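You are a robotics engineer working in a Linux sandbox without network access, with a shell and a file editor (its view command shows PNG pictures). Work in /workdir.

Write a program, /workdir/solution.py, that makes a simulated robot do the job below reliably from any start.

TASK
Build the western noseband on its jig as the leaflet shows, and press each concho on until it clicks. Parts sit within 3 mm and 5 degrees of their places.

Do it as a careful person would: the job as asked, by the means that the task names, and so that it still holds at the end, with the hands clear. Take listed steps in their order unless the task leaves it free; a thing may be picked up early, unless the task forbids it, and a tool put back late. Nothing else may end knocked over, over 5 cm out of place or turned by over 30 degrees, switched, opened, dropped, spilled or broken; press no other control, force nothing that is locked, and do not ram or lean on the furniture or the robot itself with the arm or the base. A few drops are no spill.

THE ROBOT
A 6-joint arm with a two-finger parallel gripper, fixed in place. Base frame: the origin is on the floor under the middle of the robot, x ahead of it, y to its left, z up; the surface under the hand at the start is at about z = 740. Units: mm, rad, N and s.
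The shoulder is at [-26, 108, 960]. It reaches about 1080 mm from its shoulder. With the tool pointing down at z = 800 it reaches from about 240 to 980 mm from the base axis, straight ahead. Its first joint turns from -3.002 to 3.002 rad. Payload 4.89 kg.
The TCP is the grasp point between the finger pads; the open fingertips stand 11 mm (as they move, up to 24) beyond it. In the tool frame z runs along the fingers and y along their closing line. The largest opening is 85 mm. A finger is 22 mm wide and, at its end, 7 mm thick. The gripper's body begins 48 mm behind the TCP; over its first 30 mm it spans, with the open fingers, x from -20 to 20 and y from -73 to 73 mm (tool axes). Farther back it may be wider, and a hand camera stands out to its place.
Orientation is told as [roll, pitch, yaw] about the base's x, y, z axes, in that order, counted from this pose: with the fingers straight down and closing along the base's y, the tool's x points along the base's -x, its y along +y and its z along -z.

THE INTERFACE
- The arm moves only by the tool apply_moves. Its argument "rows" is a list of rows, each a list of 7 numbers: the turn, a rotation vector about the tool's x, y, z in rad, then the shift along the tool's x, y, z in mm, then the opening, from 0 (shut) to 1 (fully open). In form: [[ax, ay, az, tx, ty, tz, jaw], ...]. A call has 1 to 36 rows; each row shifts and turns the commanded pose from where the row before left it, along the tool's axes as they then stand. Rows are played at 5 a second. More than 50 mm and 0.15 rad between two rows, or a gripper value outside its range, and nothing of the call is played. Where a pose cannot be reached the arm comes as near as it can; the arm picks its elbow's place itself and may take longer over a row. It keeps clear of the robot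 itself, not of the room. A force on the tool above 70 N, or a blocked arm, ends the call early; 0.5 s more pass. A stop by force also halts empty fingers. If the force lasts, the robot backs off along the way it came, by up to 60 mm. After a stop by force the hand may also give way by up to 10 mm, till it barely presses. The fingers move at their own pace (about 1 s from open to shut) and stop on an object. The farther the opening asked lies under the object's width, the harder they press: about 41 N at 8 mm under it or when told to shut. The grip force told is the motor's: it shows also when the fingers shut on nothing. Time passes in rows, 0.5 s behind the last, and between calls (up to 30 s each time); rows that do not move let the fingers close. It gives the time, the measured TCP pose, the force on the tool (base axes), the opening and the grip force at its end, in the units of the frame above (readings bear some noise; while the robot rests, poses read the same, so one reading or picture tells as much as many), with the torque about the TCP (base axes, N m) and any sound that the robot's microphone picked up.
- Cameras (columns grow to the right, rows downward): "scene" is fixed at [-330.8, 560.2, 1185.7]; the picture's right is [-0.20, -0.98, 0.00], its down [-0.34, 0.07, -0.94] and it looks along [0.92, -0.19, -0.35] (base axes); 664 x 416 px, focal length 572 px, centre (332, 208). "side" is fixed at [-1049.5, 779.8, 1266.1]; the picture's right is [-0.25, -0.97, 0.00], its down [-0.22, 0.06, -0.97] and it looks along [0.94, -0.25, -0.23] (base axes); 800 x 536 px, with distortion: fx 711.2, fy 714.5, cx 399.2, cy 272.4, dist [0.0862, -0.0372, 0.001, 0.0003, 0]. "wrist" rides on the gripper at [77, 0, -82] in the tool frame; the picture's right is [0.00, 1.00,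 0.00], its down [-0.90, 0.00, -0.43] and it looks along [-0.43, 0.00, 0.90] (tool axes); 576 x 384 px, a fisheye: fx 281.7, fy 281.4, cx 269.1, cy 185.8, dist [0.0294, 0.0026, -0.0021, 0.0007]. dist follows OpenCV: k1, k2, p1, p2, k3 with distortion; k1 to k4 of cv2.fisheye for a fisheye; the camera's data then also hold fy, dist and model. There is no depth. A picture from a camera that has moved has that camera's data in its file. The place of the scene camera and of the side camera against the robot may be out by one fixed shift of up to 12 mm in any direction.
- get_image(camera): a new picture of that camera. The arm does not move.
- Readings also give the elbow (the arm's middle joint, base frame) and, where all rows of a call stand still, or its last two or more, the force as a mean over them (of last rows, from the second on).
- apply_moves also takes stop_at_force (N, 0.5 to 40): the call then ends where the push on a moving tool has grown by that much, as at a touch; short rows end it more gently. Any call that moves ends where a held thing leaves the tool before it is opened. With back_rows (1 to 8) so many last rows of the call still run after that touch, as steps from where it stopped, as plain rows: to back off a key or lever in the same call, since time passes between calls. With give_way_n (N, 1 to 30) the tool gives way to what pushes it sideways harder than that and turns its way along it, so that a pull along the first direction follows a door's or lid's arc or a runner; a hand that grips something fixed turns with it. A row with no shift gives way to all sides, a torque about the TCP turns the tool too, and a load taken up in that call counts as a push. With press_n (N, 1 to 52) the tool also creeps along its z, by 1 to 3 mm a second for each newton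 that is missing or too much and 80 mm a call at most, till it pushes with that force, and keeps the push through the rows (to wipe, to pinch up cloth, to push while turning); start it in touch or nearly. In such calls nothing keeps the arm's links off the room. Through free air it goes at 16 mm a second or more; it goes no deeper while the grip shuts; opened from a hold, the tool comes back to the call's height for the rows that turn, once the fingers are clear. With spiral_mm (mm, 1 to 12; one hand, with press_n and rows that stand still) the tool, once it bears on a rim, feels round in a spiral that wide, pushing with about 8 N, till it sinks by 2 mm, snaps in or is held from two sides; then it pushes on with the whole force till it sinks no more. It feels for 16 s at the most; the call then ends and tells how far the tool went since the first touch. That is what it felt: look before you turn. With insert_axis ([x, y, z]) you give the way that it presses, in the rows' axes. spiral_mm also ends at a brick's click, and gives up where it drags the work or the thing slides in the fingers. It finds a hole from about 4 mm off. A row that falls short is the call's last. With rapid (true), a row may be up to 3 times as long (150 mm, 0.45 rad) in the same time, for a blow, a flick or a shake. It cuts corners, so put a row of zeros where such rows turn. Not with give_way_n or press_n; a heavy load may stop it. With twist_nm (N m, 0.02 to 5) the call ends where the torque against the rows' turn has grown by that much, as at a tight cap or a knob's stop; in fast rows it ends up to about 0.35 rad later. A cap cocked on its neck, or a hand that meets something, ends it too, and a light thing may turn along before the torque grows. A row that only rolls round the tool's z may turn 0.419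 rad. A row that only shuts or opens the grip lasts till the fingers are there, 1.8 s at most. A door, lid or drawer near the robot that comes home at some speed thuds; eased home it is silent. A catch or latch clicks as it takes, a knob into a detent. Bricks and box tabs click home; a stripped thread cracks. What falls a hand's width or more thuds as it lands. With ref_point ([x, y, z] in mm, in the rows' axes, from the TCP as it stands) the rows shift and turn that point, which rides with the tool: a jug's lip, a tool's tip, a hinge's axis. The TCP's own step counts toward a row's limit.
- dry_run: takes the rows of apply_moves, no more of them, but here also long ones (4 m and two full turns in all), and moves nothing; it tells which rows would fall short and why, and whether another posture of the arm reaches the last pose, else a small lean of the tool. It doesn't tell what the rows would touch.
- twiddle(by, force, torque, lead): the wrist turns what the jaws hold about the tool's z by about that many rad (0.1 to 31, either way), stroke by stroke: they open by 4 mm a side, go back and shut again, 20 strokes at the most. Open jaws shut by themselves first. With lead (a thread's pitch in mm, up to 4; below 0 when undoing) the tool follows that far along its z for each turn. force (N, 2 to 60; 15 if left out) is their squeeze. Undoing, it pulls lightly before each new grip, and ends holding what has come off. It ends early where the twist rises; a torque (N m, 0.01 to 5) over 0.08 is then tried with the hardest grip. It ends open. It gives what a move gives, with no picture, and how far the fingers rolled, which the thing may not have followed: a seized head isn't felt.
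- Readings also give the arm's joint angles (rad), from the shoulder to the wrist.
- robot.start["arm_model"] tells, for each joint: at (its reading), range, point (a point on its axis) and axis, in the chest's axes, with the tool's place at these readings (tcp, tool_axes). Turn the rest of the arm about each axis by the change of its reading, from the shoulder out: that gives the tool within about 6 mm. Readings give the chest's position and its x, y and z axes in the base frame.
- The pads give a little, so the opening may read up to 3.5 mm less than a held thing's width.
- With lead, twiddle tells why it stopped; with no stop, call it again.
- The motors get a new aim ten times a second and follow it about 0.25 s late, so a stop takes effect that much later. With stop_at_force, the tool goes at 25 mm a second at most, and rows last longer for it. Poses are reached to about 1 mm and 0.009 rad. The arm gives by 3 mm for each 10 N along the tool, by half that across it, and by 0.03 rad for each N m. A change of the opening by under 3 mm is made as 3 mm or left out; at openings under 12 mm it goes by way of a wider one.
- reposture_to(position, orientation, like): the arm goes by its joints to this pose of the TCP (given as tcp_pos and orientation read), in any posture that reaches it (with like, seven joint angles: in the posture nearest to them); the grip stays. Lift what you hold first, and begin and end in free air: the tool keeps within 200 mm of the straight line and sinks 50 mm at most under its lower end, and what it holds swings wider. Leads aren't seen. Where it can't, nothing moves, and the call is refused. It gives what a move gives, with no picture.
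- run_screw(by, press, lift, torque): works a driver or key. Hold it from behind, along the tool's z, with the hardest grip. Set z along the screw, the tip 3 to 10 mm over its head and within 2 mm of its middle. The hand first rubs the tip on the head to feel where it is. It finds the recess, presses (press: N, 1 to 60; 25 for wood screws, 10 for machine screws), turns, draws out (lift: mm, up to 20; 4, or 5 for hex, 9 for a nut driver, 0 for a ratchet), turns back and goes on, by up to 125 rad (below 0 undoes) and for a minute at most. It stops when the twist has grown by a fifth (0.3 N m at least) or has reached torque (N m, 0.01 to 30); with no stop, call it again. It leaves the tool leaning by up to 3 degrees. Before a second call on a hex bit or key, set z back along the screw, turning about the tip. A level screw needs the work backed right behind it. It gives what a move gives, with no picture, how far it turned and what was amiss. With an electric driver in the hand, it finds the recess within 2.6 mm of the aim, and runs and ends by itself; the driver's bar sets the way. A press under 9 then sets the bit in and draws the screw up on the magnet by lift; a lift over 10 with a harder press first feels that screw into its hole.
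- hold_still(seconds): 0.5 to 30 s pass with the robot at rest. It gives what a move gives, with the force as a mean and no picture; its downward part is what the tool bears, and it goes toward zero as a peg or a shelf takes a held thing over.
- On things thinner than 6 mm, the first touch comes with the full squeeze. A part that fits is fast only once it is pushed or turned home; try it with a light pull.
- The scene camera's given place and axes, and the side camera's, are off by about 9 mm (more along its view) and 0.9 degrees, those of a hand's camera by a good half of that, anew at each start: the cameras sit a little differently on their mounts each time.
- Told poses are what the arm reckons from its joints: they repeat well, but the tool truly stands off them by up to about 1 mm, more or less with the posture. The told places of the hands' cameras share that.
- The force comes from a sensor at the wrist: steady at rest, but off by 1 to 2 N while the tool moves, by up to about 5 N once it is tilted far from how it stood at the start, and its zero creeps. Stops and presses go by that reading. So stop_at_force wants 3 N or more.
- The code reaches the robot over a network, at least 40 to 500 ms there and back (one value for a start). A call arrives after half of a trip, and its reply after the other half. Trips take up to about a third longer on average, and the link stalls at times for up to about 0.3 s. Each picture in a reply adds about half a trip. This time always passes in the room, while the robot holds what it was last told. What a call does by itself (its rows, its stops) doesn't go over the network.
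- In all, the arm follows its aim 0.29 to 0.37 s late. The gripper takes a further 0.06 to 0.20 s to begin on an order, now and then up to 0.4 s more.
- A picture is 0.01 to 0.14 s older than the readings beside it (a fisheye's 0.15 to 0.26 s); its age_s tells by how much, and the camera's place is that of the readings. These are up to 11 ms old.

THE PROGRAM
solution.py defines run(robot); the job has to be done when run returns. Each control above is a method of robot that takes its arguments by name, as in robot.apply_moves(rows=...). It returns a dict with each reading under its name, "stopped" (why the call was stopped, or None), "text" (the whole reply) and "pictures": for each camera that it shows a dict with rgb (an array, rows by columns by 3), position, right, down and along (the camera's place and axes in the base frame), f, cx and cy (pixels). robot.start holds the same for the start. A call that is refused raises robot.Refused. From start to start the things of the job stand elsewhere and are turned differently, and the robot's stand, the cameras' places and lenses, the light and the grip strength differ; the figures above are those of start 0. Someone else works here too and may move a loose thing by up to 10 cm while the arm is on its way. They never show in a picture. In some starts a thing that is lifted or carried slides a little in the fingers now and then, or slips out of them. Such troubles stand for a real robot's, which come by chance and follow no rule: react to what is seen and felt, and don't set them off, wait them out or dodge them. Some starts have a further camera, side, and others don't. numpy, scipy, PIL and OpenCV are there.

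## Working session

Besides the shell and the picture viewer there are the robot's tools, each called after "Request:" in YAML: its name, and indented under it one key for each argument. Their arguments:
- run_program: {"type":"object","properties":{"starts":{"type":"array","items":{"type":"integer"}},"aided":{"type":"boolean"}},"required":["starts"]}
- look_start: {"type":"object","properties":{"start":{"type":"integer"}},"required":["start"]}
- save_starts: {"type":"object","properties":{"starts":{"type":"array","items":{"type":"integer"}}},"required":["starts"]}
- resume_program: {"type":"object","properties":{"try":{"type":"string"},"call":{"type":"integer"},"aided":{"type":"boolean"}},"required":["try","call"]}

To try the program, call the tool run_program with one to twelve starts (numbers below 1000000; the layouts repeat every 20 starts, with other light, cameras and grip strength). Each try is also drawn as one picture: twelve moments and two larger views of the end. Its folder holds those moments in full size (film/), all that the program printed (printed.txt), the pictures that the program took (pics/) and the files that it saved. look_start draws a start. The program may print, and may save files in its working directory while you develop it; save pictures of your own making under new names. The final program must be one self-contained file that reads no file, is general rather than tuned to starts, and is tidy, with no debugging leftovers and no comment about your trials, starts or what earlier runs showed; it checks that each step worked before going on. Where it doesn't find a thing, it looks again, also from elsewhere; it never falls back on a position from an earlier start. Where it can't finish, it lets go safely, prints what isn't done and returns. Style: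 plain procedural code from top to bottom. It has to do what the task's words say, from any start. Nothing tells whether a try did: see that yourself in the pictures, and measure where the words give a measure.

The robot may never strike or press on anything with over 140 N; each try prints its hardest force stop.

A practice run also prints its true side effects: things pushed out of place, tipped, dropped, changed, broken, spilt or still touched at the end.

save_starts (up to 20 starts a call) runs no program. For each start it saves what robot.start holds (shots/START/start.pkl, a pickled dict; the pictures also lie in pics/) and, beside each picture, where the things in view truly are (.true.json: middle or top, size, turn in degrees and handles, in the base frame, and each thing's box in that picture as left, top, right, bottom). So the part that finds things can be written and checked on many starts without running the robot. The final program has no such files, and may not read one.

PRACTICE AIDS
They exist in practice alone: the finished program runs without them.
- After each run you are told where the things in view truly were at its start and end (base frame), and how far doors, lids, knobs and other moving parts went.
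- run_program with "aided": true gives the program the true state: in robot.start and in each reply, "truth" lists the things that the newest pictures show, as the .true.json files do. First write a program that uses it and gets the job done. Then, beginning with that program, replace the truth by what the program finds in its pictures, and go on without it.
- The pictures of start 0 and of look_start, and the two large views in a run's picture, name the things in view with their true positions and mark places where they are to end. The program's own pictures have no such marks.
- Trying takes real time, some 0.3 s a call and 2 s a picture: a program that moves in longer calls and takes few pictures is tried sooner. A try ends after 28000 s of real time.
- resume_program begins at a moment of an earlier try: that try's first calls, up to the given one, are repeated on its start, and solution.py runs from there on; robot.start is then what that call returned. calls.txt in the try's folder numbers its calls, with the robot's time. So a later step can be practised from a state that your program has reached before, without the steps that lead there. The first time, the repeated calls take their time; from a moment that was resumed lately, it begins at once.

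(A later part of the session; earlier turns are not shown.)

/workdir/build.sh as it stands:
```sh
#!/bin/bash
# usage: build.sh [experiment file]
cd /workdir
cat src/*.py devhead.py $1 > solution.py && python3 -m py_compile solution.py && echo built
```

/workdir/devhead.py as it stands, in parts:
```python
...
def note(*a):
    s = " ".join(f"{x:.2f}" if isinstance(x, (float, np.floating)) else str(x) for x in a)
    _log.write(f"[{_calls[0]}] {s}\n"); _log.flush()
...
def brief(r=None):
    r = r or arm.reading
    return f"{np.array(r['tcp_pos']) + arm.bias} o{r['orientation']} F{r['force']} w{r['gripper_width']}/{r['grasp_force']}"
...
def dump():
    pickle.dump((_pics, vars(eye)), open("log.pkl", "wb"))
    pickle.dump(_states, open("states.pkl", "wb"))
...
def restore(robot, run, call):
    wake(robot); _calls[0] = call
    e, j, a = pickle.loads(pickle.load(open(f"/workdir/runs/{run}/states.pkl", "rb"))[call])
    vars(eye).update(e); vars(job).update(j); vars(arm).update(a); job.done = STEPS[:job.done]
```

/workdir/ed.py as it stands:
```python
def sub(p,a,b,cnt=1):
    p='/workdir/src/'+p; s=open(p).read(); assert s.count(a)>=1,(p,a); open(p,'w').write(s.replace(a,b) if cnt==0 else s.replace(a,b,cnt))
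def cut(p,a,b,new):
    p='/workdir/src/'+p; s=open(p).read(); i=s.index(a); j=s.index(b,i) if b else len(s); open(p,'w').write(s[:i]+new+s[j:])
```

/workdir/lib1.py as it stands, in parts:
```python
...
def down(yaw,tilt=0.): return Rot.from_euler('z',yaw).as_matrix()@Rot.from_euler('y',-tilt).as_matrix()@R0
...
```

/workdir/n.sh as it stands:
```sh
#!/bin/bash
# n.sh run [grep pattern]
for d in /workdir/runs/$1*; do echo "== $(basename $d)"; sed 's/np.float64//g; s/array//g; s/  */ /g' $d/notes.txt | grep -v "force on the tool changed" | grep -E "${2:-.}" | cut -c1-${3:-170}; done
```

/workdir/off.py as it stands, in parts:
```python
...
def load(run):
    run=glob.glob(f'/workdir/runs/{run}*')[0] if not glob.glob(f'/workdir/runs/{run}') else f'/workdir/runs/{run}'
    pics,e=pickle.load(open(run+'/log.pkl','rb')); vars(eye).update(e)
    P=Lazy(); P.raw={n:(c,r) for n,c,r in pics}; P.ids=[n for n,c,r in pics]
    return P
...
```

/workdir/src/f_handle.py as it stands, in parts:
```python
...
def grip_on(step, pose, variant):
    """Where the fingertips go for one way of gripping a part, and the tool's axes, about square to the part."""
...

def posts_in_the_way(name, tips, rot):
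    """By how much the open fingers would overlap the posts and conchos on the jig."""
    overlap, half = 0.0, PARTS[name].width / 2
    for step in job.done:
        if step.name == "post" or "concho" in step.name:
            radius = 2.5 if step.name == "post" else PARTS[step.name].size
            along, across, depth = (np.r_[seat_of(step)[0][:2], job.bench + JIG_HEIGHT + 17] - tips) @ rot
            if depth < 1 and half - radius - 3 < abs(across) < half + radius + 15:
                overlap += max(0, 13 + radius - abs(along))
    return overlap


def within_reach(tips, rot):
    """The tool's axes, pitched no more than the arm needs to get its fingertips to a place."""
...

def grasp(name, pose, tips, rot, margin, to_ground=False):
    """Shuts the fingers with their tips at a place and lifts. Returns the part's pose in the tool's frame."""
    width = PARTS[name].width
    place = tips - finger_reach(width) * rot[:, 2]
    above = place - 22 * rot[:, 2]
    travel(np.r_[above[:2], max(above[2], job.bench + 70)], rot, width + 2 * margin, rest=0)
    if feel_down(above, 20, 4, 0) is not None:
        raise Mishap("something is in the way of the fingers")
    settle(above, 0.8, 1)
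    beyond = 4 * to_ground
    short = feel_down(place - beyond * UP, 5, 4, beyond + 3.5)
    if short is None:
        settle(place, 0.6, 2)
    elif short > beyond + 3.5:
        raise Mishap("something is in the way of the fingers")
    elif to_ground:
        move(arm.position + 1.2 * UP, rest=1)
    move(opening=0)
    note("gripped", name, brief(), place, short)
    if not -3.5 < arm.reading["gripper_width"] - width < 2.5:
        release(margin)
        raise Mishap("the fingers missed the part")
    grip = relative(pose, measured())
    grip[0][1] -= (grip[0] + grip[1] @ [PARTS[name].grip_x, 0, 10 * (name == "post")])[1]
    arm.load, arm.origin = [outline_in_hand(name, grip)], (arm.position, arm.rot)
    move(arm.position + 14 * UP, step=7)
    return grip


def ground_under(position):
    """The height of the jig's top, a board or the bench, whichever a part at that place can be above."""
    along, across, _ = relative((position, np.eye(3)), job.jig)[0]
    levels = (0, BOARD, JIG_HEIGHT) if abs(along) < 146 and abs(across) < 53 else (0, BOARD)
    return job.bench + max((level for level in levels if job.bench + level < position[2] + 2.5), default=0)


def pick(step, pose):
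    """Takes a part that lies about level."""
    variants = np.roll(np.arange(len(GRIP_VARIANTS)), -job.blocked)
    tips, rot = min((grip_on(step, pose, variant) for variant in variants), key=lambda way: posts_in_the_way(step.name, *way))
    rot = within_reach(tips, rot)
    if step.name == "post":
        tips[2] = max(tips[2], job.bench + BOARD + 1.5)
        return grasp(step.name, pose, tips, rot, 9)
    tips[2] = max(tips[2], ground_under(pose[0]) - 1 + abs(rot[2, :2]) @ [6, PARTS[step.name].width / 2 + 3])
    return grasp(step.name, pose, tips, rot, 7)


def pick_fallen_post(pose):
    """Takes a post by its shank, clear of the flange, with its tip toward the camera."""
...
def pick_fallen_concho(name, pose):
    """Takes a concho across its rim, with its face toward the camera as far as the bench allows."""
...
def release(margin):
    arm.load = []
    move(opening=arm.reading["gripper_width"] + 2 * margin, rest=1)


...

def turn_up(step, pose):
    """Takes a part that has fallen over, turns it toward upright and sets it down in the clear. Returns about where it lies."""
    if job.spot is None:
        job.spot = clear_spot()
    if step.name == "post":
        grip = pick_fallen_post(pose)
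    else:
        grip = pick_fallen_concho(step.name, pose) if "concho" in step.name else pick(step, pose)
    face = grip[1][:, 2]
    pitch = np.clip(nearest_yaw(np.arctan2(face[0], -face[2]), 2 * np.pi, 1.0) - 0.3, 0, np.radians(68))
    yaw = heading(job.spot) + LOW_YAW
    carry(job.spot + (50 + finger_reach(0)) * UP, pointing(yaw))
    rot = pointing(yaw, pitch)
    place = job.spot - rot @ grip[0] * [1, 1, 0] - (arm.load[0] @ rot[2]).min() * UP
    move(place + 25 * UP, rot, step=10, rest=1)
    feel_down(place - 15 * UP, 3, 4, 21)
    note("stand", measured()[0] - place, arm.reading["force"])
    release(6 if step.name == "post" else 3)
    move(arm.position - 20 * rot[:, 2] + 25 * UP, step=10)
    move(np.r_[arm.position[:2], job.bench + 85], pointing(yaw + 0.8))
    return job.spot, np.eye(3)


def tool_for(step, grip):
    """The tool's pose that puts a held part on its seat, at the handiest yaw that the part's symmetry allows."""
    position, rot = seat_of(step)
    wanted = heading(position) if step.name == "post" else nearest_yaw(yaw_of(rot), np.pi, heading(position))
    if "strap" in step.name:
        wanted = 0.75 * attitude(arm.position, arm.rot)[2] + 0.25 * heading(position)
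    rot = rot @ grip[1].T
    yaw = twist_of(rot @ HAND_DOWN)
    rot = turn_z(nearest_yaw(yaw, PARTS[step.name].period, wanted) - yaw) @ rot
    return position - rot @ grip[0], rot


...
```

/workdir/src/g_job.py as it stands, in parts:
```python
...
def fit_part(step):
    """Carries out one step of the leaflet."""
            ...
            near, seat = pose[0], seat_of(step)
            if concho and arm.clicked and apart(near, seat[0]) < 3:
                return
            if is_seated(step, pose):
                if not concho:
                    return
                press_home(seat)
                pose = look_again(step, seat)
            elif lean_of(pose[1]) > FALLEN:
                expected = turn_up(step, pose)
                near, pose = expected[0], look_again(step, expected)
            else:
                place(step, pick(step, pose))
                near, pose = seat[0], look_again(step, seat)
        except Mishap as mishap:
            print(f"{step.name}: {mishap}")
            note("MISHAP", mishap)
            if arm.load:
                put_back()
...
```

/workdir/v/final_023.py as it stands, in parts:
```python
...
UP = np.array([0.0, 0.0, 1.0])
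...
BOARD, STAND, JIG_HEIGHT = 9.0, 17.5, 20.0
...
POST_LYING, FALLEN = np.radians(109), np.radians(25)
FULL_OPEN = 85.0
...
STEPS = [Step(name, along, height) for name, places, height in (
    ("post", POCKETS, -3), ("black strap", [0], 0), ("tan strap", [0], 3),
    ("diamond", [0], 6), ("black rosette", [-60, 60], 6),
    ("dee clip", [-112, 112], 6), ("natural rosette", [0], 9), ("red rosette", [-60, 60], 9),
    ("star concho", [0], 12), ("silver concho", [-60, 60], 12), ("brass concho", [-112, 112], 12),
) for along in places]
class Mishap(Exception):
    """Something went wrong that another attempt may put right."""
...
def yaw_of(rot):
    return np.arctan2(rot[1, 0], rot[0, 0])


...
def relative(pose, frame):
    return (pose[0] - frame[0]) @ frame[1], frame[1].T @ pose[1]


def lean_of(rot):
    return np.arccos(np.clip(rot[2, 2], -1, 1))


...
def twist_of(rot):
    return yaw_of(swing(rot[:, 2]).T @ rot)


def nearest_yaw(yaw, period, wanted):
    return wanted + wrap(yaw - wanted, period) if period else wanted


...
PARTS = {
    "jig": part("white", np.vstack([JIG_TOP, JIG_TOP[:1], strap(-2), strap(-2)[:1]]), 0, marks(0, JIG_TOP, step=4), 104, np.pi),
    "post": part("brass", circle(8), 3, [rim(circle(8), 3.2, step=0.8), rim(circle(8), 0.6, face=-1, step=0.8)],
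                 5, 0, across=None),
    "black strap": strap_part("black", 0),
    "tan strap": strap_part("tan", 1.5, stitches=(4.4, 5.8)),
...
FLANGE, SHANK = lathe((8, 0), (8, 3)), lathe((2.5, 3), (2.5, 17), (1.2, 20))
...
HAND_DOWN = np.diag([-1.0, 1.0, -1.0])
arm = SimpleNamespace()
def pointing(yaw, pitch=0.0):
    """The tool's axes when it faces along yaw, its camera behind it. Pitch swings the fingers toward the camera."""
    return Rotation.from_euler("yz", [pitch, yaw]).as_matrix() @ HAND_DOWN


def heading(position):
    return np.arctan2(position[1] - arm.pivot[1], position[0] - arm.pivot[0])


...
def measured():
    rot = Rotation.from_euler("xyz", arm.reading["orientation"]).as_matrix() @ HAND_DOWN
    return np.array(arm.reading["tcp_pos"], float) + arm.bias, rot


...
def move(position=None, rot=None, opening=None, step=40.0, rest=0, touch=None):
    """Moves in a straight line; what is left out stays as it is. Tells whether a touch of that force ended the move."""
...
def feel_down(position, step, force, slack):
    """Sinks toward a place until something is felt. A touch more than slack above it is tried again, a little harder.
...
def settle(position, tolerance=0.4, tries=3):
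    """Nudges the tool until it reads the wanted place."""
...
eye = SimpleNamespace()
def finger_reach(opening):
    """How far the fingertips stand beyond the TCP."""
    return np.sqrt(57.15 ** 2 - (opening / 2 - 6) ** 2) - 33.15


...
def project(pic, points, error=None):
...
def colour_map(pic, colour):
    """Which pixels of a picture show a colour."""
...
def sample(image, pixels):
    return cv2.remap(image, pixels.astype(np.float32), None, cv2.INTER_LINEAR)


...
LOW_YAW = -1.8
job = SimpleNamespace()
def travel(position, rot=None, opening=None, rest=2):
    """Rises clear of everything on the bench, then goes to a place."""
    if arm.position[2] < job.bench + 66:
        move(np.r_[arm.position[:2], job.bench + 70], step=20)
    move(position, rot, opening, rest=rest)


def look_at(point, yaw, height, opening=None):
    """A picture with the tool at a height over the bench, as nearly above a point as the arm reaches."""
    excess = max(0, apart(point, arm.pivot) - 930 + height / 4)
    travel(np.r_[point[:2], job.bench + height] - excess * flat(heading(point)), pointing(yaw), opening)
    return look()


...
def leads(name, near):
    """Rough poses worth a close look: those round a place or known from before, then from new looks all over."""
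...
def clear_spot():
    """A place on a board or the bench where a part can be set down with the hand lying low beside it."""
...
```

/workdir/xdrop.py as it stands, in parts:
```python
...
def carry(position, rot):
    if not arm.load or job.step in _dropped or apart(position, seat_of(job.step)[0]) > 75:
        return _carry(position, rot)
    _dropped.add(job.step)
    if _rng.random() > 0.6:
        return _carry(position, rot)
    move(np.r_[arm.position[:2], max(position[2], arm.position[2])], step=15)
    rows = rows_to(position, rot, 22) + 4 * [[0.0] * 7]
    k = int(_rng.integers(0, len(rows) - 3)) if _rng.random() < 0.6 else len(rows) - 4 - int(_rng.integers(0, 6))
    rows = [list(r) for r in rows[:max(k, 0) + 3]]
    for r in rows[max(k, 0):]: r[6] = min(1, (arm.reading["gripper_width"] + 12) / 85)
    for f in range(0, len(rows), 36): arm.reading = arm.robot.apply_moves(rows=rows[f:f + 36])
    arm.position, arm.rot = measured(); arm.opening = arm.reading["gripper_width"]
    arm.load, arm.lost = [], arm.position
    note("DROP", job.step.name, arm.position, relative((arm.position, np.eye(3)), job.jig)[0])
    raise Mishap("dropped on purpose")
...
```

Request:
run_program:
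  starts: [81,82,89]

```text
start 81: the program crashed; ended at 460 s after 238 calls; force stops 0; side effects: none; picture: runs/024_start81/film.png
truly, at the start (base frame, mm): noseband jig middle [605.0, 562.0, 750.0], turned -45.0 degrees; rivet post middle [201.0, 691.0, 750.0], turned 1.0 degrees; rivet post middle [245.0, 786.0, 759.0], turned -67.0 degrees; rivet post middle [311.0, 693.0, 759.0], turned -60.0 degrees; rivet post middle [332.0, 611.0, 759.0], turned -108.0 degrees; rivet post middle [380.0, 615.0, 759.0], turned -180.0 degrees; black backing strap middle [448.0, 837.0, 760.0], turned -45.0 degrees; tan stitched strap middle [888.0, 367.0, 760.0], turned -48.0 degrees; turquoise diamond middle [824.0, 310.0, 759.0], turned -48.0 degrees; black rosette middle [322.0, 841.0, 759.0], turned -45.0 degrees; black rosette middle [759.0, 383.0, 759.0], turned -48.0 degrees; red rosette middle [387.0, 776.0, 759.0], turned -45.0 degrees; red rosette middle [889.0, 237.0, 759.0], turned -48.0 degrees; natural rosette middle [452.0, 711.0, 759.0], turned -45.0 degrees; dee clip middle [295.0, 757.0, 761.0], turned -45.0 degrees; dee clip middle [373.0, 679.0, 761.0], turned -45.0 degrees
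truly, at the end (base frame, mm): noseband jig middle [605.0, 562.0, 750.0], turned -45.0 degrees; rivet post middle [526.0, 641.0, 767.0], turned -23.0 degrees; rivet post middle [563.0, 605.0, 767.0], turned -101.0 degrees; rivet post middle [604.0, 562.0, 767.0], turned -83.0 degrees; rivet post middle [647.0, 520.0, 767.0], turned 173.0 degrees; rivet post middle [684.0, 483.0, 767.0], turned 163.0 degrees; black backing strap middle [512.0, 600.0, 762.0], turned -43.0 degrees; tan stitched strap middle [888.0, 367.0, 760.0], turned -48.0 degrees; turquoise diamond middle [824.0, 310.0, 759.0], turned -48.0 degrees; black rosette middle [322.0, 841.0, 759.0], turned -45.0 degrees; black rosette middle [759.0, 383.0, 759.0], turned -48.0 degrees; red rosette middle [387.0, 776.0, 759.0], turned -45.0 degrees; red rosette middle [889.0, 237.0, 759.0], turned -48.0 degrees; natural rosette middle [452.0, 711.0, 759.0], turned -45.0 degrees; dee clip middle [295.0, 757.0, 761.0], turned -45.0 degrees; dee clip middle [373.0, 679.0, 761.0], turned -45.0 degrees
Stopped: 1.0011764705882353 is not a number from 0 to 1. Not done: black strap, tan strap, diamond, black rosette, black rosette, dee clip, dee clip, natural rosette, red rosette, red rosette, star concho, silver concho, silver concho, brass concho, brass concho
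Traceback (most recent call last):
  File "solution.py", line 1342, in run
    try: _run(Spy(robot))
         ~~~~^^^^^^^^^^^^
  File "solution.py", line 1282, in run
    travel(np.r_[arm.position[:2], job.bench + 200])
    ~~~~~~^^^^^^^^^^^^^^^^^^^^^^^^^^^^^^^^^^^^^^^^^^
  File "solution.py", line 673, in travel
    move(np.r_[arm.position[:2], job.bench + 70], step=20)
    ~~~~^^^^^^^^^^^^^^^^^^^^^^^^^^^^^^^^^^^^^^^^^^^^^^^^^^
  File "solution.py", line 279, in move
    arm.reading = arm.robot.apply_moves(rows=rows[first:first + 36], **({"stop_at_force": touch} if touch else {}))
                  ~~~~~~~~~~~~~~~~~~~~~^^^^^^^^^^^^^^^^^^^^^^^^^^^^^^^^^^^^^^^^^^^^^^^^^^^^^^^^^^^^^^^^^^^^^^^^^^^^
  File "solution.py", line 1299, in f
    r = getattr(self._r, name)(**kw); _calls[0] += 1
Refused: 1.0011764705882353 is not a number from 0 to 1

start 82: the program ran to its end; ended at 692 s after 421 calls; force stops 0; side effects: none; picture: runs/024_start82/film.png
truly, at the start (base frame, mm): noseband jig middle [593.0, 501.0, 750.0], turned 36.0 degrees; rivet post middle [244.0, 640.0, 745.0], turned 148.0 degrees; rivet post middle [224.0, 726.0, 759.0], turned 28.0 degrees; rivet post middle [331.0, 560.0, 750.0], turned 18.0 degrees; rivet post middle [317.0, 649.0, 759.0], turned -172.0 degrees; rivet post middle [289.0, 701.0, 759.0], turned -147.0 degrees; black backing strap middle [448.0, 837.0, 760.0], turned -45.0 degrees; tan stitched strap middle [854.0, 405.0, 760.0], turned -44.0 degrees; turquoise diamond middle [794.0, 343.0, 759.0], turned -44.0 degrees; black rosette middle [322.0, 841.0, 759.0], turned -45.0 degrees; black rosette middle [724.0, 412.0, 759.0], turned -44.0 degrees; red rosette middle [387.0, 776.0, 759.0], turned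 -45.0 degrees; red rosette middle [865.0, 275.0, 759.0], turned -44.0 degrees; natural rosette middle [452.0, 711.0, 759.0], turned -45.0 degrees; dee clip middle [295.0, 757.0, 761.0], turned -45.0 degrees; dee clip middle [373.0, 679.0, 761.0], turned -45.0 degrees
truly, at the end (base frame, mm): noseband jig middle [593.0, 501.0, 750.0], turned 36.0 degrees; rivet post middle [544.0, 465.0, 767.0], turned -19.0 degrees; rivet post middle [502.0, 435.0, 767.0], turned 133.0 degrees; rivet post middle [331.0, 560.0, 750.0], turned 18.0 degrees; rivet post middle [574.0, 567.0, 750.0], turned 174.0 degrees; rivet post middle [593.0, 500.0, 767.0], turned -170.0 degrees; black backing strap middle [448.0, 837.0, 760.0], turned -45.0 degrees; tan stitched strap middle [854.0, 405.0, 760.0], turned -44.0 degrees; turquoise diamond middle [794.0, 343.0, 759.0], turned -44.0 degrees; black rosette middle [322.0, 841.0, 759.0], turned -45.0 degrees; black rosette middle [724.0, 412.0, 759.0], turned -44.0 degrees; red rosette middle [387.0, 776.0, 759.0], turned -45.0 degrees; red rosette middle [865.0, 275.0, 759.0], turned -44.0 degrees; natural rosette middle [452.0, 711.0, 759.0], turned -45.0 degrees; dee clip middle [295.0, 757.0, 761.0], turned -45.0 degrees; dee clip middle [373.0, 679.0, 761.0], turned -45.0 degrees
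post: the part slipped out of the fingers
Stopped: the post could not be fitted. Not done: post, post, black strap, tan strap, diamond, black rosette, black rosette, dee clip, dee clip, natural rosette, red rosette, red rosette, star concho, silver concho, silver concho, brass concho, brass concho

start 89: the program ran to its end; ended at 888 s after 445 calls; force stops 0; side effects: none; picture: runs/024_start89/film.png
truly, at the start (base frame, mm): noseband jig middle [640.0, 456.0, 750.0], turned -45.0 degrees; rivet post middle [325.0, 518.0, 759.0], turned 156.0 degrees; rivet post middle [272.0, 583.0, 759.0], turned 70.0 degrees; rivet post middle [262.0, 677.0, 759.0], turned 112.0 degrees; rivet post middle [383.0, 503.0, 759.0], turned -150.0 degrees; rivet post middle [358.0, 605.0, 759.0], turned 114.0 degrees; black backing strap middle [483.0, 730.0, 760.0], turned -45.0 degrees; tan stitched strap middle [919.0, 263.0, 760.0], turned -47.0 degrees; turquoise diamond middle [856.0, 205.0, 759.0], turned -47.0 degrees; black rosette middle [357.0, 735.0, 759.0], turned -45.0 degrees; black rosette middle [789.0, 277.0, 759.0], turned -47.0 degrees; red rosette middle [422.0, 670.0, 759.0], turned -45.0 degrees; red rosette middle [922.0, 133.0, 759.0], turned -47.0 degrees; natural rosette middle [487.0, 605.0, 759.0], turned -45.0 degrees; dee clip middle [330.0, 651.0, 761.0], turned -45.0 degrees; dee clip middle [408.0, 573.0, 761.0], turned -45.0 degrees
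truly, at the end (base frame, mm): noseband jig middle [640.0, 456.0, 750.0], turned -45.0 degrees; rivet post middle [683.0, 414.0, 767.0], turned 55.0 degrees; rivet post middle [597.0, 499.0, 767.0], turned 44.0 degrees; rivet post middle [561.0, 535.0, 767.0], turned 94.0 degrees; rivet post middle [572.0, 439.0, 745.0], turned -62.0 degrees; rivet post middle [640.0, 456.0, 767.0], turned 99.0 degrees; black backing strap middle [483.0, 730.0, 760.0], turned -45.0 degrees; tan stitched strap middle [919.0, 263.0, 760.0], turned -47.0 degrees; turquoise diamond middle [856.0, 205.0, 759.0], turned -47.0 degrees; black rosette middle [357.0, 735.0, 759.0], turned -45.0 degrees; black rosette middle [789.0, 277.0, 759.0], turned -47.0 degrees; red rosette middle [422.0, 670.0, 759.0], turned -45.0 degrees; red rosette middle [922.0, 133.0, 759.0], turned -47.0 degrees; natural rosette middle [487.0, 605.0, 759.0], turned -45.0 degrees; dee clip middle [330.0, 651.0, 761.0], turned -45.0 degrees; dee clip middle [408.0, 573.0, 761.0], turned -45.0 degrees
Stopped: the post could not be fitted. Not done: post, black strap, tan strap, diamond, black rosette, black rosette, dee clip, dee clip, natural rosette, red rosette, red rosette, star concho, silver concho, silver concho, brass concho, brass concho
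```

```bash
cd /workdir && cp v/final_023.py solution.py; python3 steps.py 024
```

```text
== 024_start81
55 post 40 : z10 g DROP@-102,-6 z10 g z19
120 post 62 : z10 g DROP@-55,-58 z10L111 g UP z1 g z19
182 post 42 : z10 g DROP@74,-10 z21 g z18
224 black strap 12 : z20 g DROP@-37,-43
== 024_start82
32 post 61 : z9 g DROP@-125,127 z10L111 g UP z10 g z17
93 post 64 : z9L111 g UP z10 g !slipped z10 g z17
157 post 38 : z9 g DROP@5,1 z20 g z18
195 post 224 : z10 g DROP@66,1 z0 !in z-0 !in z1 !in z-0 !in z0 !in z-0 !in z0 !in z0 !in z0 !in z0 !in z-0 !in z0 !in z0 !in z0 !in z0 !in
== 024_start89
32 post 41 : z9 g DROP@-268,-51 z8 g z17
73 post 40 : z9 g DROP@-59,5 z20 g z17
113 post 37 : z9 g DROP@1,4 z20 g z17
150 post 61 : z9 g DROP@-48,-54 z8L110 g UP z-0 g z17
211 post 232 : z8 g DROP@-3,-46 z8L101 !in z8L102 !in z8L109 !in z8L110 !in z8L101 !in z7L104 !in z8L109 !in z8L102 !in z8L108 !in z8L110 !in z8L102 !in z7L103 !in z7L103 !in z7L103 !in z8L103 !in
```

```bash
cd /workdir && python3 - <<'EOF'
from ed import *
sub('f_handle.py','def posts_in_the_way(name, tips, rot):','def posts_in_the_way(tips, rot, width):')
sub('f_handle.py','overlap, half = 0.0, PARTS[name].width / 2','overlap, half = 0.0, width / 2')
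sub('f_handle.py','''    tips, rot = min((grip_on(step, pose, variant) for variant in variants), key=lambda way: posts_in_the_way(step.name, *way))
''','''    ways = [grip_on(step, pose, variant) for variant in variants]
    tips, rot = min(ways, key=lambda way: posts_in_the_way(*way, PARTS[step.name].width))
''')
cut('f_handle.py','def grasp(','    grip = relative(pose, measured())','''def grasp(name, pose, tips, rot, margin, to_ground=False, span=None):
    """Shuts the fingers with their tips at a place and lifts. Returns the part's pose in the tool's frame.

    With span, the part's extent between the fingers, any hold on it will do.
    """
    width, slack, give = (span, 11, span - 2.5) if span else (PARTS[name].width, 3.5, 3.5)
    place = tips - finger_reach(width) * rot[:, 2]
    above = place - 22 * rot[:, 2]
    travel(np.r_[above[:2], max(above[2], job.bench + 70)], rot, width + 2 * margin, rest=0)
    if feel_down(above, 20, 4, 0) is not None:
        raise Mishap("something is in the way of the fingers")
    settle(above, 0.8, 1)
    beyond = 4 * to_ground
    short = feel_down(place - beyond * UP, 5, 4, beyond + 3.5)
    if short is None:
        settle(place, 0.6, 2)
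    elif short > beyond + slack:
        raise Mishap("something is in the way of the fingers")
    elif to_ground:
        move(arm.position + 1.2 * UP, rest=1)
    move(opening=0)
    note("gripped", name, brief(), place, short)
    if not -give < arm.reading["gripper_width"] - width < 2.5:
        release(margin)
        raise Mishap("the fingers missed the part")
''')
cut('f_handle.py','def turn_up(','def tool_for','''def set_aside(grip, pitch):
    """Sets the held part down in the clear, with the hand pitched that far. Returns about where it lies."""
    yaw = heading(job.spot) + LOW_YAW * (pitch > 0)
    carry(job.spot + (50 + finger_reach(0)) * UP, pointing(yaw))
    rot = pointing(yaw, pitch)
    place = job.spot - rot @ grip[0] * [1, 1, 0] - (arm.load[0] @ rot[2]).min() * UP
    move(place + 25 * UP, rot, step=10, rest=1)
    feel_down(place - 15 * UP, 3, 4, 21)
    note("stand", measured()[0] - place, arm.reading["force"])
    release(6 if arm.reading["gripper_width"] < 10 else 3)
    move(arm.position - 20 * rot[:, 2] + 25 * UP, step=10)
    move(np.r_[arm.position[:2], job.bench + 85], pointing(yaw + 0.8))
    return job.spot, np.eye(3)


def turn_up(step, pose):
    """Takes a part that has fallen over, turns it toward upright and sets it down. Returns about where it lies."""
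    job.spot = clear_spot() if job.spot is None else job.spot
    if step.name == "post":
        grip = pick_fallen_post(pose)
    else:
        grip = pick_fallen_concho(step.name, pose) if "concho" in step.name else pick(step, pose)
    face = grip[1][:, 2]
    return set_aside(grip, np.clip(nearest_yaw(np.arctan2(face[0], -face[2]), 2 * np.pi, 1.0) - 0.3, 0, np.radians(68)))


def clutter(pics, points):
    """The share of some points on the bench or a board at which none of the pictures shows bare ground."""
    colour = "bench" if points[0, 2] < job.bench + BOARD / 2 else "ground"
    return 1 - np.max([sample(colour_map(pic, colour), project(pic, points)[None]) for pic in pics], 0).mean()


def roomy_grips(name, pose, pics):
    """Ways to get the fingers round a part from straight above, as (tips, axes, span), those with most room first."""
    body = pose[0] + (np.vstack([FLANGE, SHANK]) if name == "post" else PARTS[name].edges[:, 0]) @ pose[1].T
    middle = pose[0] + 3 * pose[1][:, 2]
    ground = ground_under(np.r_[middle[:2], body[:, 2].min()])
    middle[2] = max(ground + 1, body[:, 2].min() - 2.3)
    yaws, shifts = heading(middle) + np.radians(np.arange(-90, 90, 10)), (0, 4, -4, 7.5, -7.5)
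    if "strap" in name:
        yaws, shifts = [nearest_yaw(twist_of(pose[1]), np.pi, heading(middle))], (45, -45, 75, -75, 100, -100)
    finger = np.array([[x, y, 0] for x in np.arange(-12, 13, 2) for y in np.arange(1, 13, 2)])
    ways = []
    for yaw in yaws:
        for shift in shifts:
            rot = pointing(yaw)
            local = (body - middle) @ rot
            across = local[abs(local[:, 0] - shift) < max(13, 50 - abs(shift)), 1]
            span, tips = np.ptp(across), middle + rot @ [shift, (across.min() + across.max()) / 2, 0]
            feet = np.vstack([(finger + [0, span / 2 + 2, 0]) * side for side in (1, -1)]) @ rot.T + np.r_[tips[:2], ground]
            cost = posts_in_the_way(tips, rot, span) if ground > job.bench + BOARD else 100 * clutter(pics, feet)
            ways.append((cost + 2 * abs(shift) / max(shifts) + span / 10, tips, rot, span))
    ways.sort(key=lambda way: way[0])
    note("roomy", [(round(w[0], 1), round(np.degrees(yaw_of(w[2] @ HAND_DOWN))), round(w[3])) for w in ways[:4]])
    return [way[1:] for way in ways]


def pull_clear(step, pose):
    """Moves a part that lies too close to something else for its usual grip. Returns about where it lies."""
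    job.spot = clear_spot() if job.spot is None else job.spot
    pics = [look_at(pose[0], heading(pose[0]) + turn, 120, FULL_OPEN) for turn in (-2.2, -0.7, 0.7, 2.2)]
    ways = roomy_grips(step.name, pose, pics)
    tips, rot, span = ways[job.blocked // 3 % len(ways)]
    grip = grasp(step.name, pose, tips, within_reach(tips, rot), 4, span=span)
    job.blocked += 1
    if "strap" not in step.name:
        return set_aside(grip, 0)
    edge = np.c_[np.arange(-60, 61, 3), np.zeros((41, 2))] @ rot.T + np.r_[pose[0][:2], job.bench]
    away = 35 * min((rot[:, 1], -rot[:, 1]), key=lambda side: clutter(pics, edge + 52 * side))
    move(arm.position + away, step=7)
    feel_down(arm.position - 14 * UP, 5, 4, 14)
    release(4)
    return pose[0] + away, pose[1]


''')
sub('g_job.py','''            elif lean_of(pose[1]) > FALLEN:
                expected = turn_up(step, pose)
''','''            elif job.blocked % 3 == 2 or lean_of(pose[1]) > FALLEN:
                expected = pull_clear(step, pose) if job.blocked % 3 == 2 else turn_up(step, pose)
''')
EOF
sed -i 's/arm.opening = arm.reading\["gripper_width"\]/arm.opening = min(85, arm.reading["gripper_width"])/' xdrop.py x6.py
cat > x6.py <<'EOF'
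import json
RUN, STATE, CALL, N, NEAR = json.load(open("/workdir/x6.json"))
def run(robot):
    global find
    robot = Spy(robot)
    try:
        restore(robot, RUN, STATE); _calls[0] = CALL
        arm.position, arm.rot = measured(); arm.opening = min(85, arm.reading["gripper_width"]); arm.load = []
        job.pics = []; job.leads[STEPS[len(job.done)].name] = []
        first, _find = [arm.position], find
        find = lambda step, near=None: _find(step, first.pop() if first else near)
        for step in STEPS[len(job.done):][:N]:
            note("----", step); fit_part(step); job.done.append(step)
        travel(np.r_[arm.position[:2], job.bench + 200])
    finally: dump()
EOF
./n.sh 024_start89 DROP | tail -1; ./n.sh 024_start82 DROP | tail -1; ./n.sh 024_start81 DROP | tail -1
```

```text
[224] DROP post [603.79 425.57 818.75] [ -3.2 -46.42 58.61]
[206] DROP post [645.3 539.04 820.66] [65.91 1.28 60.34]
[236] DROP black strap [549.85 558.41 800.69] [-37.3 -42.77 39.29]
```

```bash
cd /workdir && echo '["024_start89", 211, 224, 1, null]' > x6.json; ./build.sh x6.py
```

```text
built
```

Request:
resume_program:
  try: "024_start89"
  call: 224

```text
start 89: the program ran to its end; ended at 748 s after 155 calls; force stops 0; side effects: none; picture: runs/025_start89/film.png
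truly, at the start (base frame, mm): noseband jig middle [640.0, 456.0, 750.0], turned -45.0 degrees; rivet post middle [325.0, 518.0, 759.0], turned 156.0 degrees; rivet post middle [272.0, 583.0, 759.0], turned 70.0 degrees; rivet post middle [262.0, 677.0, 759.0], turned 112.0 degrees; rivet post middle [383.0, 503.0, 759.0], turned -150.0 degrees; rivet post middle [358.0, 605.0, 759.0], turned 114.0 degrees; black backing strap middle [483.0, 730.0, 760.0], turned -45.0 degrees; tan stitched strap middle [919.0, 263.0, 760.0], turned -47.0 degrees; turquoise diamond middle [856.0, 205.0, 759.0], turned -47.0 degrees; black rosette middle [357.0, 735.0, 759.0], turned -45.0 degrees; black rosette middle [789.0, 277.0, 759.0], turned -47.0 degrees; red rosette middle [422.0, 670.0, 759.0], turned -45.0 degrees; red rosette middle [922.0, 133.0, 759.0], turned -47.0 degrees; natural rosette middle [487.0, 605.0, 759.0], turned -45.0 degrees; dee clip middle [330.0, 651.0, 761.0], turned -45.0 degrees; dee clip middle [408.0, 573.0, 761.0], turned -45.0 degrees
truly, at the end (base frame, mm): noseband jig middle [640.0, 456.0, 750.0], turned -45.0 degrees; rivet post middle [683.0, 414.0, 767.0], turned 55.0 degrees; rivet post middle [597.0, 499.0, 767.0], turned 44.0 degrees; rivet post middle [561.0, 535.0, 767.0], turned 94.0 degrees; rivet post middle [719.0, 377.0, 767.0], turned -38.0 degrees; rivet post middle [640.0, 456.0, 767.0], turned 99.0 degrees; black backing strap middle [483.0, 730.0, 760.0], turned -45.0 degrees; tan stitched strap middle [919.0, 263.0, 760.0], turned -47.0 degrees; turquoise diamond middle [856.0, 205.0, 759.0], turned -47.0 degrees; black rosette middle [357.0, 735.0, 759.0], turned -45.0 degrees; black rosette middle [789.0, 277.0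, 759.0], turned -47.0 degrees; red rosette middle [422.0, 670.0, 759.0], turned -45.0 degrees; red rosette middle [922.0, 133.0, 759.0], turned -47.0 degrees; natural rosette middle [487.0, 605.0, 759.0], turned -45.0 degrees; dee clip middle [330.0, 651.0, 761.0], turned -45.0 degrees; dee clip middle [408.0, 573.0, 761.0], turned -45.0 degrees
post: something is in the way of the fingers
post: something is in the way of the fingers
post: something is in the way of the fingers
post: something is in the way of the fingers
post: something is in the way of the fingers
```

```bash
cd /workdir && python3 steps.py 025; ./n.sh 025 'roomy|gripped' 150 | head -8; echo '["024_start82", 195, 206, 1, null]' > x6.json; ./build.sh x6.py
```

```text
== 025_start89
224 post 154 : z7L103 !in z8L102 !in z8L110 !in z8L106 !in z8L101 !in z7L102 g UP z8L111 g UP z0 g z17
== 025_start89
[276] roomy [((1.7), 31, 17), ((1.9), 41, 19), ((2.7), 21, 16), ((2.8), 31, 17)]
[326] roomy [((1.8), 31, 18), ((2.0), 41, 20), ((2.6), 21, 16), ((2.7), 21, 16)]
[331] gripped post [566.19 437.34 765.18] o[0.0, 0.0, 0.715] F[-0.2, 0.1, -0.3] w15.7/31.8 [565.84 437.68 765.01] None
[347] gripped post [509.38 426.37 764.07] o[0.001, -0.002, -2.757] F[-0.5, -0.3, -0.1] w4.8/29.3 [509.24 426.11 763.85] 0.22
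[365] gripped post [495.83 426.61 774.65] o[0.0, 0.005, 0.766] F[-0.7, 0.1, -0.1] w4.8/28.7 [495.6 426.1 774.54] None
built
```

Request:
resume_program:
  try: "024_start82"
  call: 206

```text
start 82: the program ran to its end; ended at 672 s after 188 calls; force stops 0; side effects: none; picture: runs/026_start82/film.png
truly, at the start (base frame, mm): noseband jig middle [593.0, 501.0, 750.0], turned 36.0 degrees; rivet post middle [244.0, 640.0, 745.0], turned 148.0 degrees; rivet post middle [224.0, 726.0, 759.0], turned 28.0 degrees; rivet post middle [331.0, 560.0, 750.0], turned 18.0 degrees; rivet post middle [317.0, 649.0, 759.0], turned -172.0 degrees; rivet post middle [289.0, 701.0, 759.0], turned -147.0 degrees; black backing strap middle [448.0, 837.0, 760.0], turned -45.0 degrees; tan stitched strap middle [854.0, 405.0, 760.0], turned -44.0 degrees; turquoise diamond middle [794.0, 343.0, 759.0], turned -44.0 degrees; black rosette middle [322.0, 841.0, 759.0], turned -45.0 degrees; black rosette middle [724.0, 412.0, 759.0], turned -44.0 degrees; red rosette middle [387.0, 776.0, 759.0], turned -45.0 degrees; red rosette middle [865.0, 275.0, 759.0], turned -44.0 degrees; natural rosette middle [452.0, 711.0, 759.0], turned -45.0 degrees; dee clip middle [295.0, 757.0, 761.0], turned -45.0 degrees; dee clip middle [373.0, 679.0, 761.0], turned -45.0 degrees
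truly, at the end (base frame, mm): noseband jig middle [593.0, 501.0, 750.0], turned 36.0 degrees; rivet post middle [544.0, 465.0, 767.0], turned -20.0 degrees; rivet post middle [502.0, 435.0, 767.0], turned 133.0 degrees; rivet post middle [331.0, 560.0, 750.0], turned 18.0 degrees; rivet post middle [641.0, 536.0, 767.0], turned 135.0 degrees; rivet post middle [593.0, 500.0, 767.0], turned -170.0 degrees; black backing strap middle [448.0, 837.0, 760.0], turned -45.0 degrees; tan stitched strap middle [854.0, 405.0, 760.0], turned -44.0 degrees; turquoise diamond middle [794.0, 343.0, 759.0], turned -44.0 degrees; black rosette middle [322.0, 841.0, 759.0], turned -45.0 degrees; black rosette middle [724.0, 412.0, 759.0], turned -44.0 degrees; red rosette middle [387.0, 776.0, 759.0], turned -45.0 degrees; red rosette middle [865.0, 275.0, 759.0], turned -44.0 degrees; natural rosette middle [452.0, 711.0, 759.0], turned -45.0 degrees; dee clip middle [295.0, 757.0, 761.0], turned -45.0 degrees; dee clip middle [373.0, 679.0, 761.0], turned -45.0 degrees
post: something is in the way of the fingers
post: something is in the way of the fingers
post: something is in the way of the fingers
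post: something is in the way of the fingers
post: something is in the way of the fingers
post: something is in the way of the fingers
post: something is in the way of the fingers
post: something is in the way of the fingers
```

```bash
cd /workdir && python3 steps.py 026; ./n.sh 026 'roomy|gripped' 150 | head -8; cp v/final_023.py solution.py
```

```text
== 026_start82
206 post 187 : z0 !in z0 !in z-0 !in z0 !in z0 !in z-0 !in z0 !in z0 !in z0 g UP z10 g z17
== 026_start82
[258] roomy [((1.6), -42, 16), ((1.6), 118, 16), ((1.6), 128, 16), ((1.6), -32, 16)]
[308] roomy [((1.6), -42, 16), ((1.6), 118, 16), ((1.6), 128, 16), ((1.6), -32, 16)]
[358] roomy [((1.6), -42, 16), ((1.6), 118, 16), ((1.6), 128, 16), ((1.6), -32, 16)]
[362] gripped post [574.15 566.42 766.18] o[0.0, -0.002, 2.236] F[-0.8, 0.4, 3.0] w4.8/39.5 [573.71 566.22 765.28] None
[378] gripped post [349.87 628.95 781.51] o[0.0, 0.0, 0.345] F[-0.5, 0.2, 0.9] w4.8/38.5 [349.73 629.37 781.4 ] None
```

```bash
cd /workdir; ls; wc -l src/*.py; cat final.sh build.sh
```

```text
__pycache__
build.sh
cal0.pkl
cal1.py
cam.py
dev.py
devhead.py
ds.py
ed.py
final.sh
lib0.py
lib1.py
mont.py
n.sh
off.py
pics
runs
shots
show.py
solution.py
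src
src_v1
start0
stats.py
steps.py
sw.py
t1.py
t10.py
t11.py
t12.py
t13.py
t14.py
t15.py
t16.py
t17.py
t18.py
t19.py
t2.py
t20.py
t21.py
t22.py
t23.py
t24.py
t25.py
t26.py
t27.py
t3.py
t4.py
t5.py
t6.py
t7.py
t8.py
t9.py
truth.py
v
x1.py
x2.py
x3.py
x4.py
x5.py
x6.json
x6.py
xdrop.py
xfull.py
xposts.py
  101 src/a_head.py
  132 src/b_shapes.py
  116 src/c_arm.py
  312 src/d_vision.py
  276 src/e_find.py
  313 src/f_handle.py
   88 src/g_job.py
 1338 total
#!/bin/bash
# builds the final solution.py from src only, without the dev notes
cd /workdir
cat src/*.py | grep -vE '^\s*(if .*: )?note\(' | python3 -c "import sys; print(sys.stdin.read().rstrip())" > ${1:-solution.py}
python3 -m py_compile ${1:-solution.py} && grep -nE 'note\(|brief\(|mark\(\)' ${1:-solution.py}; echo final built
#!/bin/bash
# usage: build.sh [experiment file]
cd /workdir
cat src/*.py devhead.py $1 > solution.py && python3 -m py_compile solution.py && echo built
```

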